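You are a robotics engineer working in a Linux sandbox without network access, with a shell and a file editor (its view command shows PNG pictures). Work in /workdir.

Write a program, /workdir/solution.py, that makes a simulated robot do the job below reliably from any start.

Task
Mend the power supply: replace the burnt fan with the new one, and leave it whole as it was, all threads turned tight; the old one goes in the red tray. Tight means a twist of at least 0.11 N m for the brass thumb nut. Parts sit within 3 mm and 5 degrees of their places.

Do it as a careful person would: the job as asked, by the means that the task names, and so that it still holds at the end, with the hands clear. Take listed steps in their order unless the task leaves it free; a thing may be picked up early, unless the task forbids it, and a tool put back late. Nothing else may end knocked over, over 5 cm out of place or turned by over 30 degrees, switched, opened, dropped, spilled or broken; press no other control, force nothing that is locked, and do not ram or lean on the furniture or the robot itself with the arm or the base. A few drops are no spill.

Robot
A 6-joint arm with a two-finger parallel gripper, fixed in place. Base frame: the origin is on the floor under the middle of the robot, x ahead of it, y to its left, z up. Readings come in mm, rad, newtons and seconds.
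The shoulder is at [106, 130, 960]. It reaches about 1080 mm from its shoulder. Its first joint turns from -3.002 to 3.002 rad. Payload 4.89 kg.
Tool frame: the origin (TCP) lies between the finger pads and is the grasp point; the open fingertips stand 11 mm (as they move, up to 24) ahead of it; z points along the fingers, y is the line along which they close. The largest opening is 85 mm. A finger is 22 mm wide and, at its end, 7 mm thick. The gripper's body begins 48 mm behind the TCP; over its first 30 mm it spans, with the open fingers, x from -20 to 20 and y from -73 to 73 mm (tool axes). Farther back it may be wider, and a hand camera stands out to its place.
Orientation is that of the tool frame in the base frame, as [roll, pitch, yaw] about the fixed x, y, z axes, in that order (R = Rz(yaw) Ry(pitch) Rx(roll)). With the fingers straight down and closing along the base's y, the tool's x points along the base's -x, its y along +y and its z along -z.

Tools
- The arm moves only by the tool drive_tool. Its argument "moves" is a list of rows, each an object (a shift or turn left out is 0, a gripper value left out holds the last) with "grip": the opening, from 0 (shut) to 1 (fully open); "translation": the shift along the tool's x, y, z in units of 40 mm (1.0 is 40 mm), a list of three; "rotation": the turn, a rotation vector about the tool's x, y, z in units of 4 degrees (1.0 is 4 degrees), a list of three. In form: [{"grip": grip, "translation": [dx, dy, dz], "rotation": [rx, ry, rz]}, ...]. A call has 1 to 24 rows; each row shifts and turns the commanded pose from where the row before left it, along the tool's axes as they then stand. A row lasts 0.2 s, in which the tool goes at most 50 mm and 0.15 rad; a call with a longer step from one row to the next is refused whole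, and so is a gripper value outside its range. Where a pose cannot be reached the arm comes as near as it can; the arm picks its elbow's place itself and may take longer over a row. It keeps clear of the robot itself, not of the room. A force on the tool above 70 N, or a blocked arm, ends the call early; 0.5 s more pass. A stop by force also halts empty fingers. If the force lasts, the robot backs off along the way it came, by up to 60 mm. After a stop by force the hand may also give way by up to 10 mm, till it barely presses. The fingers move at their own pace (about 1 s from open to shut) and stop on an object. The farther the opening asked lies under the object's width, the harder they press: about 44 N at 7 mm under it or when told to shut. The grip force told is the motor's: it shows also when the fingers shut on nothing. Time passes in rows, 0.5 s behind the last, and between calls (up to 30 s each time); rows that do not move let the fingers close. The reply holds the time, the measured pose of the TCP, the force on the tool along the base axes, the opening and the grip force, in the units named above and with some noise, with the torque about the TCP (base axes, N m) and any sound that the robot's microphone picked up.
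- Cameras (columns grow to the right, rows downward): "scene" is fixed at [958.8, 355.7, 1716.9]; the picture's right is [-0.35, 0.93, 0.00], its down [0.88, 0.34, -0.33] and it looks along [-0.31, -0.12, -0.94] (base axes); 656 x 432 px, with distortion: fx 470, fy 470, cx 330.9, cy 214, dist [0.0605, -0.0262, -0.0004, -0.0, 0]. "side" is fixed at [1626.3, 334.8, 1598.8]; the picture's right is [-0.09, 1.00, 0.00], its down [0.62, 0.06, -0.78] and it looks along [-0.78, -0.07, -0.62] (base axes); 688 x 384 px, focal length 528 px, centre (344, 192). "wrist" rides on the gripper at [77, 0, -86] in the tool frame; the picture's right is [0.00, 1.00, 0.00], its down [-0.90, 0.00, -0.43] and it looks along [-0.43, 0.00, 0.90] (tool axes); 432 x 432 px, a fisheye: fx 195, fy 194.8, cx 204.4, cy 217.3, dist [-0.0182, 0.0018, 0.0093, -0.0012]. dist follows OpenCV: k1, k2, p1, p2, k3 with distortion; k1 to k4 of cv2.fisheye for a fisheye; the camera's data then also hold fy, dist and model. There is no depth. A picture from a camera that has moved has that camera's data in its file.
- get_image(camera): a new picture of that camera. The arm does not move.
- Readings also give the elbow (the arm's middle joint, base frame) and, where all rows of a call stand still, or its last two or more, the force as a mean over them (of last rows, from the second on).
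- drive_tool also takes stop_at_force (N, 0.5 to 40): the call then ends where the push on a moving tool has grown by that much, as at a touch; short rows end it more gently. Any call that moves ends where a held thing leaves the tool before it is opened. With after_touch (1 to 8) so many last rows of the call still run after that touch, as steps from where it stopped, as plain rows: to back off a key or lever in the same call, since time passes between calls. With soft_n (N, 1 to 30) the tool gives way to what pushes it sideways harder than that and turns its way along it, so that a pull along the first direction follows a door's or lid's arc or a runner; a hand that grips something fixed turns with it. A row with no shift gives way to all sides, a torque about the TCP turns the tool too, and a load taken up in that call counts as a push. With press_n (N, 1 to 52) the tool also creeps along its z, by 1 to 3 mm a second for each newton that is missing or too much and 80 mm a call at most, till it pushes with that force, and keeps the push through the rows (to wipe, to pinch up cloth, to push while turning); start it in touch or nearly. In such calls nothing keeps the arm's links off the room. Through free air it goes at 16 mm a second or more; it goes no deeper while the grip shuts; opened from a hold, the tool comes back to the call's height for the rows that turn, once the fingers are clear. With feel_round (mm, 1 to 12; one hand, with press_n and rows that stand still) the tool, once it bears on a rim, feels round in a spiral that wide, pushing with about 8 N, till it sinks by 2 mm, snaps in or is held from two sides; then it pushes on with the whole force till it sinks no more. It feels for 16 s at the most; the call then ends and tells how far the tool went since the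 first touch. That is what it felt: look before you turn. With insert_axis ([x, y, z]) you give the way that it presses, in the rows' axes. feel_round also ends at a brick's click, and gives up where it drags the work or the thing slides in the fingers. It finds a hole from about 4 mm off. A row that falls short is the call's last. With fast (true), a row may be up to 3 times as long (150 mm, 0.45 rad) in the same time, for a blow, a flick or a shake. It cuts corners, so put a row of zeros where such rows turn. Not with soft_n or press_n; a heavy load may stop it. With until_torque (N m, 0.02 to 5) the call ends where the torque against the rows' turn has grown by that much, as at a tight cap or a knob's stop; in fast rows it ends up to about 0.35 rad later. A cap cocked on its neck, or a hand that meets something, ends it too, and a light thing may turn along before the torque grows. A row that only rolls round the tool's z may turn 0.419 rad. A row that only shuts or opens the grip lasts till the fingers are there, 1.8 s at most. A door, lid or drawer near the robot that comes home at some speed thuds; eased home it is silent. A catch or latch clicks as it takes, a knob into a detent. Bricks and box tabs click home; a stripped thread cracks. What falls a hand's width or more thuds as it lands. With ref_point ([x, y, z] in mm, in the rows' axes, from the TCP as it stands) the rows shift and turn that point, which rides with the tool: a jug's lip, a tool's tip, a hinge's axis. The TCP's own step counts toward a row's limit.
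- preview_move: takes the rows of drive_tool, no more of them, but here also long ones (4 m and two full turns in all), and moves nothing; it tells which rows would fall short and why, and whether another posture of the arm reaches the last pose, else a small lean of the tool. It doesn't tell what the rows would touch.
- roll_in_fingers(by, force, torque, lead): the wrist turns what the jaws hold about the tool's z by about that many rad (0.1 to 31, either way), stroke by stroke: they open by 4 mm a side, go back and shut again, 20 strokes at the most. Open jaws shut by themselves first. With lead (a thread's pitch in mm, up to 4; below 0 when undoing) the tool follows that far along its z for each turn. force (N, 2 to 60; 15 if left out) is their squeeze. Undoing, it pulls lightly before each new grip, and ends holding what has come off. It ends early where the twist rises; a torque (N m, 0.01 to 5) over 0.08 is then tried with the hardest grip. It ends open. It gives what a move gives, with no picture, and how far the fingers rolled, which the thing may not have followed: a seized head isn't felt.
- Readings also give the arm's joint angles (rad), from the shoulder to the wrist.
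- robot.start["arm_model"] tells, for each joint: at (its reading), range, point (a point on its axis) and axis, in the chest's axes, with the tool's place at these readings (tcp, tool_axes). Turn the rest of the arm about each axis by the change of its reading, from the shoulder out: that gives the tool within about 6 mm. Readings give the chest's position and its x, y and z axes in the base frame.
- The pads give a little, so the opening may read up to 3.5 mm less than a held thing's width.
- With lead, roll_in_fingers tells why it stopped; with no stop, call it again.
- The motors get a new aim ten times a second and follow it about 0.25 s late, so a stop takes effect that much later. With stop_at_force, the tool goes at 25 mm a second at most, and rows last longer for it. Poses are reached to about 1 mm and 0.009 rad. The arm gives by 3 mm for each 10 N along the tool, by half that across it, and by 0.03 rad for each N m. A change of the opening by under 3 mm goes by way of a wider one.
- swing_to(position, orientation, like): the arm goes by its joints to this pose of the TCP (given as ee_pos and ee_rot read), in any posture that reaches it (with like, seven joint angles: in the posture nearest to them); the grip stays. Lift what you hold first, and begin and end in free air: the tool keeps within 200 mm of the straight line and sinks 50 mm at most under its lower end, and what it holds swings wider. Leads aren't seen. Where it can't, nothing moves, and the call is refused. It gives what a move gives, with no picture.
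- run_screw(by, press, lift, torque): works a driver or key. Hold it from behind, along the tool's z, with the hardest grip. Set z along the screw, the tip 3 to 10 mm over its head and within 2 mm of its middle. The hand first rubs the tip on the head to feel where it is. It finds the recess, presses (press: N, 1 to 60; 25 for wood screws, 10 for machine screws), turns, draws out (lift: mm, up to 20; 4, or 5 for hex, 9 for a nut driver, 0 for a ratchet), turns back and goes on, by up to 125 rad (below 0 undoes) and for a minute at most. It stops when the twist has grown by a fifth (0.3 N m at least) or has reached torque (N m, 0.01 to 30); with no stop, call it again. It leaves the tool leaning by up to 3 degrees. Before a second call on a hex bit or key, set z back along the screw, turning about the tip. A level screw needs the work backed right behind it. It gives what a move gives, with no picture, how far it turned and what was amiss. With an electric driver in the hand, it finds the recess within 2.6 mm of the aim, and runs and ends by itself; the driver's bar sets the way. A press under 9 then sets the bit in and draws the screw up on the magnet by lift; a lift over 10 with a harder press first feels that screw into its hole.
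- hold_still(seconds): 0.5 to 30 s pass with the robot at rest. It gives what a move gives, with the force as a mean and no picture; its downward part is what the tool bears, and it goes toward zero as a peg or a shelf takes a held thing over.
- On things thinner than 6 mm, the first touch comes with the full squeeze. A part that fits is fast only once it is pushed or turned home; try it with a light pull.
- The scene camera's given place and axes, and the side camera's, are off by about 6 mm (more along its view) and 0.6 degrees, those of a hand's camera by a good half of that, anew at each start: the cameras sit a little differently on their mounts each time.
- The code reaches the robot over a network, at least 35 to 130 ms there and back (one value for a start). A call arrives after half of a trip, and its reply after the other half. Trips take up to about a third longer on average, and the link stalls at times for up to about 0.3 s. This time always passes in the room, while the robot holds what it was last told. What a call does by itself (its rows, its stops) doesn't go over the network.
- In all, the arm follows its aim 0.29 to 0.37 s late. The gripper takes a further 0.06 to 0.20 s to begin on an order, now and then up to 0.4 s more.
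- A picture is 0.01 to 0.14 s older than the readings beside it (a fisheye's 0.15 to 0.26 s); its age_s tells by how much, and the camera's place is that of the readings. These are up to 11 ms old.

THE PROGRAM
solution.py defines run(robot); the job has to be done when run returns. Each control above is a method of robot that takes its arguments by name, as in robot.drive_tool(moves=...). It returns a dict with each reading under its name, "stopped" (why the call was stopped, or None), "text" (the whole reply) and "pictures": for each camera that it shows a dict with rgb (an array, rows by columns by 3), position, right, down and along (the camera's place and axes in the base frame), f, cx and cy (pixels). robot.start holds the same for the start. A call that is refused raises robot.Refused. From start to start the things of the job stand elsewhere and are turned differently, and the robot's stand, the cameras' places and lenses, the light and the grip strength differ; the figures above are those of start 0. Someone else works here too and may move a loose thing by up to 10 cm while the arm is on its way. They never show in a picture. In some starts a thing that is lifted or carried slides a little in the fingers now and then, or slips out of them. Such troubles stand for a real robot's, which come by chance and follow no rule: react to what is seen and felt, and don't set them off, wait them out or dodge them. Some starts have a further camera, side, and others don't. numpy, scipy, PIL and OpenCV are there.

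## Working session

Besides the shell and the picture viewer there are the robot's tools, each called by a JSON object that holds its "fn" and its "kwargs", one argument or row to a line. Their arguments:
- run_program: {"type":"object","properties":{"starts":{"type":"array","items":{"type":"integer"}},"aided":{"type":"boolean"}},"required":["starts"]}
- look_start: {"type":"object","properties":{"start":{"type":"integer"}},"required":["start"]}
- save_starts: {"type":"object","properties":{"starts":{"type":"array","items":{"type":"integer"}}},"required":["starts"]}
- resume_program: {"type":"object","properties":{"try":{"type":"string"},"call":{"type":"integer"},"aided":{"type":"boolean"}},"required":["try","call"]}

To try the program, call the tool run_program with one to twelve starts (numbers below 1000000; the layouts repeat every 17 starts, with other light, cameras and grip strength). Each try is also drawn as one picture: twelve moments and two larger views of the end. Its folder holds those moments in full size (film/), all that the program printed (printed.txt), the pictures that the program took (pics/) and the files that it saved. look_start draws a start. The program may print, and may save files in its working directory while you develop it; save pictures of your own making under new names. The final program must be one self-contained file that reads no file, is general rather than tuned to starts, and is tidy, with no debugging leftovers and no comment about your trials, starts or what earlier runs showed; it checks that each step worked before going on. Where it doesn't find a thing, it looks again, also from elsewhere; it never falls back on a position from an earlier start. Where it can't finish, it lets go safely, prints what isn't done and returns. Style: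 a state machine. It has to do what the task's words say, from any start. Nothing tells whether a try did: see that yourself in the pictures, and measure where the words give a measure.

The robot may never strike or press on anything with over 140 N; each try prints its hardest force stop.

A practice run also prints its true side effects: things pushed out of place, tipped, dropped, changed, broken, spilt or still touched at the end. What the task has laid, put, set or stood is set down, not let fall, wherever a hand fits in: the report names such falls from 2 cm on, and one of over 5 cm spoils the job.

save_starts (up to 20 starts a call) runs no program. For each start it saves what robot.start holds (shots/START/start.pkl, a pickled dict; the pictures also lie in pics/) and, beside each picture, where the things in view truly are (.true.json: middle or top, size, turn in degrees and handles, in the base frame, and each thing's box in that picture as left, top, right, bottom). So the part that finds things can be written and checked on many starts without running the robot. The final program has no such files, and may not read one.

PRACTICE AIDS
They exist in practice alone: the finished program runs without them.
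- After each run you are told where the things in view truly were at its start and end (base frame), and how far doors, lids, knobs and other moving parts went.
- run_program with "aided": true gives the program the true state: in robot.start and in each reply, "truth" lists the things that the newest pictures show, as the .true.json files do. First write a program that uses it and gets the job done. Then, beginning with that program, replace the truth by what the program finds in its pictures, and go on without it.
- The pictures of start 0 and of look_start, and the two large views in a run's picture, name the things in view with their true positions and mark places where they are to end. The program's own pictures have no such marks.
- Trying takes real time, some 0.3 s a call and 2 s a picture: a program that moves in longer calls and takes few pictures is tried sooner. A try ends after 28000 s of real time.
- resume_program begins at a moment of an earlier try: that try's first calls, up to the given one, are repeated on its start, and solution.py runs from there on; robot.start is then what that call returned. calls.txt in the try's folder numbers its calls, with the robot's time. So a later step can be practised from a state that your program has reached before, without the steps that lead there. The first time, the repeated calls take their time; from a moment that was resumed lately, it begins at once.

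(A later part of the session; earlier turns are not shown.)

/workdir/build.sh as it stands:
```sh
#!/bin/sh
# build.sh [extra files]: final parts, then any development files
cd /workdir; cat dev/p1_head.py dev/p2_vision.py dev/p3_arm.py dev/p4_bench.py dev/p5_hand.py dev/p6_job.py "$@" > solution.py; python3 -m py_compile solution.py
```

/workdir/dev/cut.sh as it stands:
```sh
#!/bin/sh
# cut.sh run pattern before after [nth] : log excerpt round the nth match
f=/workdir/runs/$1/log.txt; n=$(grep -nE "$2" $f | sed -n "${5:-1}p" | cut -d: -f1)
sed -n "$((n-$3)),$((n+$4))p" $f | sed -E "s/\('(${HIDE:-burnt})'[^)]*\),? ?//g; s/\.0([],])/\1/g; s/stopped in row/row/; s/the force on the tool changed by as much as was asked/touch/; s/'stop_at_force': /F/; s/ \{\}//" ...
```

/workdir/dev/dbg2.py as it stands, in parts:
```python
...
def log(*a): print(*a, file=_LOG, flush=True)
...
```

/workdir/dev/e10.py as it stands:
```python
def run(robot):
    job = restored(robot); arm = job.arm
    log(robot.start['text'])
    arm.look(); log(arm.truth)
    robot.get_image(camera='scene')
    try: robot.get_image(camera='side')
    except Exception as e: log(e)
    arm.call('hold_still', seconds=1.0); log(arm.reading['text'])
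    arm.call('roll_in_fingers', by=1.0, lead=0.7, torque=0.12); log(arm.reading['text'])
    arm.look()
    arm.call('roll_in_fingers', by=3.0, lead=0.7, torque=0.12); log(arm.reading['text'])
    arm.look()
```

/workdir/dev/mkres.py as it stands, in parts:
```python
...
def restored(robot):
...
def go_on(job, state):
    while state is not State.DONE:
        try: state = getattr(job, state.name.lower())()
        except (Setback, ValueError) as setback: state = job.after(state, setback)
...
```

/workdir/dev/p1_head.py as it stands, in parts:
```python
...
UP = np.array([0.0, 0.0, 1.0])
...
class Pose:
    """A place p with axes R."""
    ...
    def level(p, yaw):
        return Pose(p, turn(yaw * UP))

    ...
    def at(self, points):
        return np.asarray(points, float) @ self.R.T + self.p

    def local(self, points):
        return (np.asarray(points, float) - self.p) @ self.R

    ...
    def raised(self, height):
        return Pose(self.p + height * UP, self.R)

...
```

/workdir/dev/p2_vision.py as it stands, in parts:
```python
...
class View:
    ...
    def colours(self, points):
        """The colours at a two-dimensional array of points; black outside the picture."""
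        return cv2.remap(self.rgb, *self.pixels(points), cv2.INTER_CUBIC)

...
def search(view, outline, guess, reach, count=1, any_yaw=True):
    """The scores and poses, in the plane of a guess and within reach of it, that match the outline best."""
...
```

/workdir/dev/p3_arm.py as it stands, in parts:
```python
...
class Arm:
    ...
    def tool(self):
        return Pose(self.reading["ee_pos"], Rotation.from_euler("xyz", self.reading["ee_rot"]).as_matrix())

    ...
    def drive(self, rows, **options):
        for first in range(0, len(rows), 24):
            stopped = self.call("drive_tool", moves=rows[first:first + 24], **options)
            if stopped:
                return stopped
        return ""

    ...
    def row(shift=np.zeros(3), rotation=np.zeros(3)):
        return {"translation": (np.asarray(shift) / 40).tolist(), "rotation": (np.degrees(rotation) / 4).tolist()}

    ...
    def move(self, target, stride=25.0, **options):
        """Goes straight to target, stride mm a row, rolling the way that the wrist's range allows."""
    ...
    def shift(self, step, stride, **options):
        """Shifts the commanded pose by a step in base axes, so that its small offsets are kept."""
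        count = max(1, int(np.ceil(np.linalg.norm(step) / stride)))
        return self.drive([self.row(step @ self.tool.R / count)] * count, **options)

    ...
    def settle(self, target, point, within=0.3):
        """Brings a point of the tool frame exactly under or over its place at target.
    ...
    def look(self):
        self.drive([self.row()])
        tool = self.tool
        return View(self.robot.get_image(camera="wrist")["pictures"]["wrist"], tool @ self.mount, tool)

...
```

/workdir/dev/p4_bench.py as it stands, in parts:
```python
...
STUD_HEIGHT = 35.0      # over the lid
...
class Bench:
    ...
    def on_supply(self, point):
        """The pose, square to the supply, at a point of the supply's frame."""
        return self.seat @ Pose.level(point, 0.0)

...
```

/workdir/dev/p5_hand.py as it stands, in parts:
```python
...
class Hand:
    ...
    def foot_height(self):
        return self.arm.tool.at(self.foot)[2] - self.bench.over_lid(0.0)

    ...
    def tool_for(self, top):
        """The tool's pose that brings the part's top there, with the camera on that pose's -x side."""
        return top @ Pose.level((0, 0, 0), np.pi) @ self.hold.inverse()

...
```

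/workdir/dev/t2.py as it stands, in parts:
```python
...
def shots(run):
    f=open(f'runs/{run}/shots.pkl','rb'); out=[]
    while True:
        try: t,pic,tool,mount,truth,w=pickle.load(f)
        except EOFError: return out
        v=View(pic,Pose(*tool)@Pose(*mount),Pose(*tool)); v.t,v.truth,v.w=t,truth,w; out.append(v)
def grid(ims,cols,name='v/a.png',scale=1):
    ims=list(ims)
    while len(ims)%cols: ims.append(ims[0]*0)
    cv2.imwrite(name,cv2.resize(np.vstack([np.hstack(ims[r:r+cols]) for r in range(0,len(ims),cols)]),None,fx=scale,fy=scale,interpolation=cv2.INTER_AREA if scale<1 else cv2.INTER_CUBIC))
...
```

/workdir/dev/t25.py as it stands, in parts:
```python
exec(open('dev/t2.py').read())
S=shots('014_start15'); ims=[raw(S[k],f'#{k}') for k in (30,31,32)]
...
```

```bash
cd /workdir
python3 - <<'EOF'
import re
for s in (1,3,6,7,8,10,11,12,13,14,19):
    L=open(f'/workdir/runs/014_start{s}/log.txt').read().split('\n')
    on=False; out=[]
    for l in L:
        if l.startswith('STATE'):
            if on and out: print(s, name, ' '.join(out))
            on=l.startswith('STATE tighten'); name=l[14:19]; out=[]
        elif on and l.startswith('  .'):
            m=re.search(r'\[([^\]]*)\] \[[^\]]*\] F \[([^\]]*)\] Tz (\S+) w (\S+) (\S+) j7 (\S+)',l)
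            z=float(m.group(1).split(',')[2]); F=[float(x) for x in m.group(2).split(',')]
            if 'roll_' in l:
                r=re.search(r'rolled: (\S+)',l); out.append(f"R{r.group(1)[:4]}/z{z}")
            elif 12<float(m.group(4))<18: out.append(f"{float(m.group(3))*100:.0f}({F[2]:.0f})")
EOF
```

```text
1 outer R17.1/z853.9 R15.7/z851.6 R4.88/z851.5 1(1) 2(6) 13(6) 11(5) 16(6) 15(5) 17(4) 16(5) 12(5) 22(5) 16(5) 20(5) -5(-0)
1 inner R1.04/z859.5
3 outer R17.2/z852.9 R15.7/z851.5 R4.85/z851.3 2(-0) -1(4) 10(5) 13(7) 16(5) 12(6) 18(5) 13(5) 18(6) 18(5) 14(6) 10(4) 10(6) 9(5) 7(4) 8(6) 11(6) 15(3) 19(4) 19(4) 7(-1)
3 inner R17.1/z854.0 R15.7/z853.7 R4.85/z854.3 1(-1) 7(6) 15(6) 14(6) 17(6) 22(6) 9(-1)
6 outer R16.4/z853.5 R15.7/z851.7 R5.32/z851.6 0(1) -4(4) 6(2) 13(3) 12(2) 15(4) 16(4) 20(4) 4(0)
6 inner R16.4/z851.8 R14.1/z850.4 2(-0) 2(4) -1(7) 0(6) 0(4) 3(6) 5(6) 1(7) 7(6) 0(6) 7(6) 5(6) 8(5) 3(6) 4(5) 3(3) 7(5) 10(6) 13(5) 20(5) 11(4) 17(4) 23(3) 16(0)
7 outer R16.7/z854.3 R15.7/z853.2 R5.37/z853.5 -2(0) -5(6) 10(6) 11(8) 15(7) 13(5) 13(6) 12(5) 20(6) 18(6) 22(6) 12(1)
7 inner R16.7/z854.1 R15.7/z853.4 R5.37/z852.9 3(-1) 7(5) 9(4) 16(6) 17(5) 17(7) 14(6) 21(7) 7(-0)
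8 outer R17.1/z856.1 R15.7/z853.5 R4.86/z852.6 7(-0) 4(7) 13(5) 10(5) 12(5) 23(5) 15(6) 15(6) 4(1)
8 inner R17.1/z855.8 R15.7/z853.6 R4.86/z852.7 1(-0) 8(6) 15(6) 15(7) 16(6) 21(6) 5(-1)
10 outer R16.9/z854.1 R15.7/z852.0 R5.28/z851.4 4(0) 7(5) 11(5) 17(6) 21(6) 19(4) 10(2)
10 inner R16.9/z852.7 R15.7/z850.8 R4.85/z850.3 4(0) 1(4) 4(6) 3(7) 7(7) 5(8) 15(5) 5(6) 4(6) 7(6) 10(7) 7(6) 13(8) 18(7) 13(7) 15(7) 14(6) 22(7) 12(0)
11 outer R17.4/z857.8 R15.7/z857.6 R6.31/z857.1 1(0) -2(3) 10(6) 13(5) 12(5) 14(6) 14(5) 13(6) 24(6) 8(-0)
11 inner R17.2/z854.5 R15.7/z852.7 R4.90/z852.3 5(-0) 3(7) 18(7) 13(7) 17(6) 19(6) 22(6) 12(0)
12 outer R16.5/z854.3 R15.7/z852.8 R5.25/z851.6 1(1) -1(6) 13(7) 11(6) 19(7) 16(7) 16(5) 9(0)
12 inner R16.4/z853.8 R15.7/z851.8 R5.25/z851.6 4(1) 2(5) 13(7) 14(5) 11(7) 17(8) 15(6) 19(5) 3(1)
13 outer R17.4/z852.8 R15.7/z850.6 R1.36/z850.4 0(0) 0(5) 2(6) 1(6) -2(7) 6(5) 3(5) 9(6) 4(6) 10(5) 18(5) 8(6) 9(6) 11(5) 13(6) 11(5) 13(5) 8(6) 14(6) 13(5) 12(5) 13(6) 19(5) 13(4) 16(0)
13 inner R17.4/z856.7 R15.7/z854.8 R6.30/z853.7 -3(1) -5(5) 8(6) 10(6) 11(6) 17(6) 15(5) 16(4) 15(5) 15(4) 15(6) 16(5) 21(7) 6(-0)
14 outer R17.4/z854.9 R15.7/z853.2 R4.67/z852.9 7(-0) 7(6) 15(6) 15(8) 14(6) 20(6) 18(6) 7(0)
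14 inner R17.2/z854.0 R15.7/z850.4 R2.32/z850.1 -3(0) -4(5) 0(5) 1(5) 2(5) 10(6) 12(6) -2(5) 4(6) 9(6) 13(7) 5(6) 9(6) 10(6) 9(7) 13(6) 9(6) 8(5) 1(3) 0(6) 4(5) 10(6) 5(5) 13(6) 2(0)
14 inner 0(-0) R0.31/z851.5 -3(-1) -4(5) 8(6) -1(6) 0(4) 9(5) 18(4) 17(6) 21(5) -4(-1)
19 outer R17.1/z853.8 R15.7/z852.8 R4.85/z852.0 6(1) 6(4) 17(5) 14(6) 19(5) 21(5) 5(0)
19 inner R17.1/z854.9 R15.7/z853.6 R4.85/z853.3 4(0) 2(6) 17(7) 11(6) 18(6) 22(6) 6(0)
```

```bash
cd /workdir; HIDE='burnt|new f' W=260 sh dev/cut.sh 014_start6 "STATE tighten inner" 0 36
```

```text
STATE tighten inner thumb nut 974.9
  . 1036.0 roll_ 0 {'by': 31, 'lead': np.float64(0.7), 'torque': 0.12} [876.4, -90.7, 851.8] [-3.127, 0.003, 0.19] F [-0.5, -0.8, -0.8] Tz -0.01 w 23.1 0.1 j7 2.674  fingers rolled: 16.406 | strokes: 6
  . 1105.7 roll_ 0 {'by': 31, 'lead': np.float64(0.7), 'torque': 0.12} [876.3, -90.6, 850.4] [3.134, -0.017, 2.817] F [0.1, -0.5, -0.4] Tz 0.01 w 23.6 0.0 j7 0.049 the twist at the wrist rose to the torque asked for fingers rolled: 14.12 | strokes: 7
  . 1107.0 drive 1 [876.3, -90.6, 850.5] [3.134, -0.017, 2.817] F [0.2, 0.8, -0.3] Tz 0.02 w 15.9 40.8 j7 0.049  
  . 1108.3 drive 3 [876.2, -90.6, 850.5] [3.134, -0.017, 2.817] F [-1.1, 0.4, 3.7] Tz 0.02 w 15.9 40.9 j7 0.049  
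  . 1109.3 drive 1 [876.2, -90.6, 850.5] [3.136, -0.015, 2.77] F [-1.2, 0.1, 6.9] Tz -0.01 w 15.9 41.0 j7 0.096  
  . 1110.2 drive 1 [876.2, -90.5, 850.4] [3.136, -0.014, 2.717] F [-1.3, 0.7, 6.2] Tz 0.0 w 15.9 40.9 j7 0.147  
  . 1111.1 drive 1 [876.2, -90.6, 850.4] [3.135, -0.018, 2.671] F [-0.1, -0.2, 4.1] Tz 0.0 w 15.9 41.1 j7 0.194  
  . 1112.0 drive 1 [876.2, -90.6, 850.4] [3.135, -0.016, 2.618] F [-0.7, -0.1, 6] Tz 0.03 w 15.9 41.4 j7 0.246  
  . 1113.0 drive 1 [876.2, -90.5, 850.4] [3.14, -0.016, 2.567] F [-1.3, -0.1, 6.1] Tz 0.05 w 15.9 40.9 j7 0.298  
  . 1113.9 drive 1 [876.3, -90.6, 850.4] [3.14, -0.018, 2.519] F [-1.9, 0, 6.6] Tz 0.01 w 15.9 41.3 j7 0.346  
  . 1114.8 drive 1 [876.2, -90.6, 850.4] [3.14, -0.018, 2.471] F [-1.2, 0.7, 5.7] Tz 0.07 w 15.9 41.0 j7 0.393  
  . 1115.8 drive 1 [876.2, -90.6, 850.3] [3.14, -0.014, 2.418] F [-2, 0.1, 5.7] Tz 0.0 w 15.9 41.1 j7 0.447  
  . 1116.7 drive 1 [876.2, -90.5, 850.3] [-3.14, -0.016, 2.37] F [0.1, 0.6, 6.2] Tz 0.07 w 15.9 40.4 j7 0.496  
  . 1117.7 drive 1 [876.3, -90.6, 850.3] [-3.14, -0.017, 2.323] F [-1.5, 0.5, 5.7] Tz 0.05 w 15.9 41.3 j7 0.543  
  . 1118.6 drive 1 [876.2, -90.6, 850.3] [-3.141, -0.016, 2.267] F [-0.8, 0.9, 5] Tz 0.08 w 15.9 40.8 j7 0.597  
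  . 1119.6 drive 1 [876.2, -90.6, 850.3] [-3.141, -0.014, 2.224] F [0.8, -1.8, 5.5] Tz 0.03 w 15.9 40.6 j7 0.641  
  . 1120.5 drive 1 [876.3, -90.6, 850.3] [-3.138, -0.016, 2.171] F [0.6, -1.9, 4.7] Tz 0.04 w 15.9 40.9 j7 0.695  
  . 1121.4 drive 1 [876.2, -90.6, 850.3] [-3.138, -0.016, 2.124] F [1.7, 0.6, 3] Tz 0.03 w 15.9 40.7 j7 0.74  
  . 1122.3 drive 1 [876.2, -90.5, 850.3] [-3.138, -0.014, 2.07] F [2.3, 0.1, 4.6] Tz 0.07 w 15.9 41.1 j7 0.796  
  . 1123.3 drive 1 [876.2, -90.6, 850.2] [-3.136, -0.014, 2.021] F [-2, 1, 5.8] Tz 0.1 w 15.9 41.6 j7 0.843  
  . 1124.2 drive 1 [876.2, -90.5, 850.2] [-3.138, -0.014, 1.974] F [2.7, 1.4, 4.6] Tz 0.13 w 15.9 40.7 j7 0.89  
  . 1125.1 drive 1 [876.2, -90.5, 850.2] [-3.136, -0.014, 1.923] F [-3.4, -0.1, 5.2] Tz 0.2 w 15.9 40.5 j7 0.942  
  . 1126.0 drive 1 [876.2, -90.5, 850.2] [-3.136, -0.01, 1.871] F [0.8, 0.6, 4] Tz 0.11 w 15.9 40.2 j7 0.993  
  . 1127.0 drive 1 [876.2, -90.5, 850.2] [-3.136, -0.012, 1.824] F [-2.9, 0.2, 4.4] Tz 0.17 w 15.9 40.5 j7 1.04  
  . 1127.9 drive 1 [876.2, -90.5, 850.2] [-3.136, -0.012, 1.779] F [-1.7, -0.2, 3.4] Tz 0.23 w 15.9 40.9 j7 1.086  
  . 1129.2 drive 3 [876.3, -90.6, 850.3] [-3.137, -0.014, 1.777] F [-1.9, -1, 0.4] Tz 0.16 w 15.9 40.7 j7 1.087  
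  . 1130.6 drive 1 [876.2, -90.6, 850.8] [-3.131, -0.016, 1.77] F [1, -0.7, -1.2] Tz -0.02 w 27.2 0.0 j7 1.094  
  . 1132.5 drive 6 {F8.0} [876.9, -89.7, 877.8] [-3.131, -0.016, 1.77] F [-0.2, -1.1, -0.3] Tz -0.02 w 27.2 0.1 j7 1.096  
  . 1134.7 drive 7 [830, -179.3, 878.3] [-3.14, -0.002, 0.883] F [-0.7, -0.2, 0.7] Tz 0.05 w 27.2 0.2 j7 1.859  
  . 1135.6 drive 1 [830.1, -179.3, 878.3] [-3.14, -0.002, 0.885] F [-0.7, -0.7, -0.6] Tz -0.04 w 27.2 0.1 j7 1.857  
  # shot 57 [('power', [906, -86, 791], -129, 0), ('blue ', [879, -118, 822], -130, 0), ('brass', [876, -90, 833], 41, 0), ('brass', [882, -147, 832], 17, 0), ]
    fit GUARD_FACE [0, 1, 5] [ 878.52 -118.55  825.89] -129.6 tilt 0.0 share 0.66 tool [77.57 -0.91 52.56]
    match GUARD_FACE 40 [(0.61, [879, -119, 826]), (0.15, [887, -85, 826])] OK tint 2.54
STATE choose inner thumb nut 1135.6
STATE inspect None 1135.6
  . 1139.8 drive 16 [939.2, -278.8, 877.6] [-3.138, 0.094, 2.84] F [-0.4, -0.4, -0.7] Tz -0.02 w 27.2 0.1 j7 -0.152  
```

```bash
cd /workdir
for s in 1 3 6 7 8 10 11 12 13 14 15 19; do grep -E "roll_ .*'by': -" runs/014_start$s/log.txt | sed -E 's/.*, ([0-9.]+)\] \[.*fingers rolled: (-?[0-9.]+) \| strokes: ([0-9]+).*/\2(z\1)/' | tr '\n' ' '; echo; done
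cat > dev/e10.py <<'EOF'
def run(robot):
    job = restored(robot); arm, hand, bench = job.arm, job.hand, job.bench
    nut = hand.part
    def tr(tag):
        arm.look(); log(tag, 'foot', round(hand.foot_height(), 2))
    def press_turn(n=5):
        arm.drive([arm.row(rotation=0.25 * UP)] * n, press_n=3)
        log('PRESSED foot', round(hand.foot_height(), 2))
    def pull():
        z = arm.tool.p[2]; n = 0
        for n in range(1, 6):
            arm.drive([arm.row(-0.8 * UP)] + [arm.row()] * 3)
            log('PULL', n, round(arm.tool.p[2] - z, 2), arm.reading.get('mean force'))
            if arm.reading['mean force'][2] < -2.5 or arm.tool.p[2] - z > 2.5: break
        arm.drive([arm.row(0.8 * UP)] * n)
    press_turn(); pull(); tr('on')
    arm.drive([arm.row(rotation=-0.25 * UP)] * 7)
    arm.shift(7 * UP, 1, stop_at_force=4); tr('off')
    home = bench.on_supply(nut.home)
    for off in ((2.0, 0), (0, 1.2), (0, 0), (0.7, 0)):
        target = hand.tool_for(home.raised(STUD_HEIGHT + 2.5 + 12 - 40) @ Pose.level((*off, 0), 0.0))
        arm.move(target); arm.settle(target, hand.foot)
        log('TRIAL', off, home.local(arm.tool.at(hand.foot)))
        arm.drive([arm.row()] * 12, press_n=3); log('PRESS ONLY foot', round(hand.foot_height(), 2))
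        press_turn(); pull(); tr('after')
        arm.drive([arm.row(rotation=-0.25 * UP)] * 7)
        arm.shift(7 * UP, 1, stop_at_force=4); tr('off')
EOF
./build.sh dev/dbg2.py dev/res.py dev/e10.py
```

```text
-3.002(z852.4) -13.439(z854.8) -15.708(z856.2) -6.283(z860.6) -3.002(z851.8) -16.581(z853.4) -15.708(z856.3) -3.142(z861.2) 
-3.002(z852.3) -16.406(z854.7) -15.708(z856.8) -3.142(z862.3) -3.002(z851.9) -16.406(z853.8) -15.708(z855.9) -3.142(z861.0) 
-3.002(z851.9) -14.137(z853.9) -15.708(z856.0) -6.283(z861.0) -3.002(z852.1) -14.137(z854.5) -15.708(z856.3) -6.283(z861.8) 
-3.002(z852.9) -16.93(z854.5) -15.708(z856.0) -3.142(z861.6) -3.002(z853.0) -16.93(z855.9) -15.708(z858.1) -3.142(z863.5) 
-3.002(z853.2) -16.581(z854.8) -15.708(z857.1) -3.142(z862.6) -3.002(z852.7) -16.581(z856.2) -15.708(z858.1) -6.283(z863.3) 
-3.002(z851.2) -13.614(z853.2) -12.566(z854.3) -9.425(z860.2) -3.002(z850.9) -13.614(z851.8) -12.566(z852.4) -9.425(z858.2) 
-3.002(z853.3) -16.232(z855.3) -12.566(z857.0) -6.283(z862.5) -3.002(z851.7) -16.232(z853.4) -15.882(z855.1) -3.142(z860.7) 
-3.002(z851.5) -14.137(z852.7) -12.566(z854.5) -9.425(z861.0) -3.002(z852.1) -13.963(z853.3) -12.566(z854.4) -9.425(z860.6) 
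-3.002(z853.0) -13.09(z854.1) -12.566(z855.1) -9.425(z860.7) -3.002(z852.8) -16.232(z855.3) -12.566(z856.9) -6.283(z862.7) 
-3.002(z851.8) -13.265(z853.8) -12.566(z855.7) -9.425(z861.7) -3.002(z852.7) -13.265(z854.7) -12.566(z856.6) -9.425(z862.5) 
-3.002(z852.5) -12.915(z854.3) -15.708(z855.9) -6.283(z862.1) -3.002(z853.0) -12.915(z854.6) -15.708(z857.2) -6.283(z862.7) 
-3.002(z852.9) -13.439(z855.6) -15.708(z857.8) -6.283(z863.8) -3.002(z852.8) -13.439(z855.1) -12.566(z856.2) -9.425(z863.4) 
```

{"fn": "resume_program", "kwargs": {
  "try": "014_start1",
  "call": 279,
  "aided": true
}}

```text
start 1: the program ran to its end; ended at 1017 s after 107 calls; force stops 0; side effects: psu nut1 is still touched; picture: runs/016_start1/film.png
truly, at the start (base frame, mm): power supply module middle [717.0, 519.0, 791.0], turned -48.0 degrees; new fan middle [497.0, 603.0, 760.0], turned -44.0 degrees; blue fan guard middle [745.0, 488.0, 822.0], turned -48.0 degrees; brass thumb nut middle [717.0, 490.0, 832.0], turned -48.0 degrees; brass thumb nut middle [773.0, 487.0, 832.0], turned -48.0 degrees; burnt fan middle [745.0, 488.0, 808.0], turned -48.0 degrees; red tray top [855.0, 419.0, 754.0], turned -29.0 degrees
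truly, at the end (base frame, mm): power supply module middle [718.0, 519.0, 791.0], turned -49.0 degrees; new fan middle [746.0, 487.0, 808.0], turned -139.0 degrees; blue fan guard middle [745.0, 486.0, 822.0], turned -49.0 degrees; brass thumb nut middle [717.0, 489.0, 844.0], turned 160.0 degrees; brass thumb nut middle [774.0, 485.0, 832.0], turned 87.0 degrees; burnt fan middle [855.0, 416.0, 764.0], turned 62.0 degrees; red tray top [855.0, 419.0, 754.0], turned -29.0 degrees; red tray middle [855.0, 419.0, 761.0], turned -29.0 degrees; iron cord middle [822.0, 650.0, 755.0]; solder reel middle [752.0, 713.0, 761.0], turned 45.0 degrees; soldering iron middle [723.0, 787.0, 789.0], turned 45.0 degrees; soldering station plug middle [997.0, 523.0, 792.0], turned -45.0 degrees; soldering station cord middle [969.0, 599.0, 765.0]; iron stand middle [731.0, 795.0, 779.0], turned -45.0 degrees; brass wool tip cleaner middle [826.0, 786.0, 763.0], turned -45.0 degrees; station power switch middle [979.0, 747.0, 809.0], turned to -12.0 degrees (shut -12.0, open 12.0)
truly, parts that move: station power switch turns from -12 (shut) to 12 (open) degrees: -12 at the start, -12 to -12 on the way, -12 at the end
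```

```bash
cd /workdir; sed -E "s/\('(burnt|new f|blue )'[^)]*\),? ?//g; s/\.0([],])/\1/g; s/stopped in row/row/; s/the force on the tool changed by as much as was asked/touch/; s/'stop_at_force': /F/; s/ \{\}//" runs/016_start1/log.txt | grep -vE "drive [14] \[" | cut -c1-200
```

```text
  . 890.5 drive 5 {'press_n': 3} [717.7, 489, 856.3] [-3.138, -0.005, 1.051] F [-4.2, -2.6, 3.8] Tz 0.05 w 15.3 48.8 j7 2.564  
PRESSED foot 31.9
PULL 1 0.0 [-4.25, -2.75, 1.86]
PULL 2 0.0 [-3.52, -2.19, 0.16]
PULL 3 0.0 [-3.2, -2.3, -1.21]
PULL 4 0.0 [-3, -2.23, -1.48]
PULL 5 0.0 [-2.4, -1.83, -3.06]
  . 899.6 drive 5 [717.8, 489, 856.3] [-3.14, -0.005, 1.046] F [-2.3, -1, 3.1] Tz -0.03 w 15.3 49.3 j7 2.569  
  # shot 0 [('power', [719, 519, 791], -49, 0), ('brass', [718, 490, 836], 60, 0), ('brass', [774, 486, 832], 87, 0), ]
on foot 31.9
  . 902.6 drive 7 [718.4, 489.7, 856.5] [3.138, -0.003, 2.805] F [-0.7, -0.9, 4.4] Tz 0.01 w 15.3 49.4 j7 0.812  
  . 904.7 drive 7 {F4} [718.4, 489.3, 861.4] [3.138, -0.003, 2.803] F [0.1, 0.3, 0.6] Tz 0.03 w 15.3 49.0 j7 0.812  
  # shot 1 [('power', [719, 519, 791], -49, 0), ('brass', [718, 489, 841], 160, 0), ('brass', [774, 486, 832], 87, 0), ]
off foot 37.0
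TRIAL (2, 0) [ 1.52  0.58 -2.9 ]
  . 922.2 drive 12 {'press_n': 3} [718.7, 488.3, 853.5] [3.14, -0.004, 2.305] F [-1.3, 2.5, 1.5] Tz 0.03 w 15.3 49.2 j7 1.307  
PRESS ONLY foot 29.1
  . 923.9 drive 5 {'press_n': 3} [717.7, 488.3, 853.5] [-3.142, -0.004, 1.051] F [-5.5, 1.3, 3.3] Tz 0.02 w 15.3 48.6 j7 2.564  
PRESSED foot 29.1
PULL 1 0.0 [-5.33, 0.48, 2.61]
PULL 2 0.0 [-4.88, 0.38, 0.84]
PULL 3 0.0 [-4.22, 0.63, -0.81]
PULL 4 0.0 [-3.89, 0.93, -2.71]
  # shot 2 [('power', [719, 519, 791], -49, 0), ('brass', [718, 489, 836], 60, 0), ('brass', [775, 485, 832], 87, 0), ]
after foot 29.1
  . 934.2 drive 7 [719.4, 488.2, 853.3] [3.138, 0.004, 2.805] F [2.9, 3.4, 2] Tz 0.0 w 15.3 49.0 j7 0.81  
  . 936.3 drive 7 {F4} [719.5, 488, 858.8] [3.14, 0.002, 2.799] F [0.8, -0.1, -0.7] Tz -0.04 w 15.3 48.4 j7 0.815  
  # shot 3 [('power', [719, 519, 791], -49, 0), ('brass', [718, 488, 841], 160, 0), ('brass', [775, 485, 832], 87, 0), ]
off foot 34.3
TRIAL (0, 1.2) [ 0.09  1.12 -1.8 ]
  . 942.6 drive 12 {'press_n': 3} [718.2, 489.9, 856] [3.14, 0.002, 2.3] F [-0.7, 0.1, 4] Tz 0.05 w 15.3 48.5 j7 1.318  
PRESS ONLY foot 31.6
  . 944.3 drive 5 {'press_n': 3} [718.7, 490.5, 855.9] [3.141, -0.004, 1.049] F [0.2, 0.1, 4.9] Tz 0.02 w 15.3 48.3 j7 2.569  
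PRESSED foot 31.5
PULL 1 0.2 [0.22, 0.11, 2.21]
PULL 2 0.2 [0.13, -0.13, 0.59]
PULL 3 1.0 [0.02, 0.52, -0.07]
PULL 4 2.0 [0.1, 0.1, -0.08]
PULL 5 2.1 [0.15, -0.42, -0.03]
  . 953.3 drive 5 [718.1, 490.3, 856.3] [-3.141, -0.002, 1.052] F [-1.5, -0.3, 1.9] Tz 0.02 w 15.3 48.2 j7 2.566  
  # shot 4 [('power', [719, 519, 791], -49, 0), ('brass', [719, 492, 839], 60, 0), ('brass', [775, 485, 832], 87, 0), ]
after foot 31.9
  . 956.2 drive 7 [718.6, 489.7, 855.3] [3.137, -0.002, 2.801] F [0.8, -0.2, 1.9] Tz 0.0 w 15.3 48.9 j7 0.815  
  . 958.3 drive 7 {F4} [717.9, 490.2, 861] [3.136, -0.002, 2.799] F [-0.1, -0.1, 0.6] Tz 0.0 w 15.3 48.8 j7 0.817  
  # shot 5 [('power', [719, 519, 791], -49, 0), ('brass', [716, 491, 844], 160, 0), ('brass', [775, 485, 832], 87, 0), ]
off foot 36.6
TRIAL (0, 0) [ 0.59  0.61 -2.  ]
  . 975.9 drive 12 {'press_n': 3} [718.2, 488.5, 853] [-3.138, 0.004, 2.297] F [0.4, -4, 3.8] Tz 0.0 w 15.3 49.0 j7 1.319  
PRESS ONLY foot 28.6
  . 977.9 drive 5 {'press_n': 3} [717.2, 488.3, 853.1] [-3.14, 0.005, 1.046] F [-3.6, -3.8, 3.3] Tz 0.01 w 15.3 48.7 j7 2.571  
PRESSED foot 28.7
PULL 1 0.0 [-3.01, -2.66, 2.69]
PULL 2 0.0 [-3.42, -2.55, 2.73]
PULL 3 0.0 [-2.88, -2.41, 0.6]
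PULL 4 0.0 [-1.41, -4.13, -1.17]
PULL 5 0.1 [-2.09, -1.96, -2.99]
  . 986.9 drive 5 [717.2, 488.4, 853.1] [-3.14, 0.007, 1.044] F [0.2, -0.2, 2.2] Tz -0.01 w 15.3 48.7 j7 2.573  
  # shot 6 [('power', [718, 519, 791], -49, 0), ('brass', [718, 489, 836], 60, 0), ('brass', [774, 485, 832], 87, 0), ]
after foot 28.7
  . 990.0 drive 7 [718, 488.8, 853] [-3.136, 0.004, 2.798] F [-0.8, -0.7, 3.7] Tz 0.02 w 15.3 48.9 j7 0.82  
  . 991.3 drive 7 {F4} [718, 489, 853] [-3.136, 0.004, 2.799] F [1.5, 1.2, 0.4] Tz -0.02 w 15.3 48.8 j7 0.82 row 4: touch 
  # shot 7 [('power', [718, 519, 791], -49, 0), ('brass', [717, 489, 836], 160, 0), ('brass', [774, 485, 832], 87, 0), ]
off foot 28.6
TRIAL (0.7, 0) [ 1.03  0.01 -2.8 ]
  . 1002.0 drive 12 {'press_n': 3} [718, 488.1, 853.2] [-3.136, -0.009, 2.308] F [1.4, -3.9, 2.3] Tz 0.0 w 15.3 48.8 j7 1.307  
PRESS ONLY foot 28.8
  . 1003.7 drive 5 {'press_n': 3} [716.9, 488.2, 852.9] [-3.133, -0.002, 1.052] F [-3.7, -2.1, 2.4] Tz 0.0 w 15.3 48.8 j7 2.562  
PRESSED foot 28.5
PULL 1 0.1 [-3.41, -2.82, 1.14]
PULL 2 0.1 [-3.3, -2.49, 1.36]
PULL 3 0.3 [-4.43, -3.2, -0.01]
PULL 4 0.2 [-2.47, -2.2, -2.84]
  # shot 8 [('power', [718, 519, 791], -49, 0), ('brass', [717, 489, 836], 60, 0), ('brass', [774, 485, 832], 87, 0), ]
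after foot 28.6
  . 1014.0 drive 7 [717.9, 488.9, 852] [3.138, -0.007, 2.801] F [-0.6, -0.9, -0.1] Tz 0.0 w 15.3 48.8 j7 0.813  
  . 1016.0 drive 7 {F4} [717.8, 488.9, 858.9] [3.14, -0.009, 2.801] F [0.8, -0.5, -0.3] Tz 0.05 w 15.3 49.1 j7 0.813  
  # shot 9 [('power', [718, 519, 791], -49, 0), ('brass', [717, 489, 844], 160, 0), ('brass', [774, 485, 832], 87, 0), ]
off foot 34.4
```

```bash
cd /workdir
cat > /tmp/a.py <<'EOF'
exec(open('dev/t2.py').read())
ims=[]
for run in ('014_start1','014_start3','014_start8'):
    S=shots(run)
    for name in ('new fan','burnt fan'):
        best=None
        for v in S:
            for t in v.truth:
                if t['name']==name and v.w>20 and not 45<v.w<53:
                    if name=='new fan' and t['centre'][2]>770: continue
                    if name=='burnt fan' and v.t<300: continue
                    d=np.linalg.norm((v.camera.p-t['centre'])*(3,3,1))
                    if best is None or d<best[0]: best=d,v,t
        d,v,t=best
        p=Pose.level(np.array(t['centre'])+10*UP,np.radians(t['yaw']))
        u=np.arange(-36,36,0.18); X,Y=np.meshgrid(u,-u)
        im=v.colours(p.at(np.dstack([X,Y,0*X])))[:,:,::-1]
        im=np.clip(255*(np.clip(im,0,None)/np.percentile(im,99.5))**0.7,0,255).astype(np.uint8).copy()
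        cv2.putText(im,f"{run[4:]} {name} {t['yaw']}",(4,14),0,0.5,(0,255,255),1); ims.append(im)
grid(ims[0::2]+ims[1::2],3)
EOF
python3 /tmp/a.py
```

```text
(no output)
```

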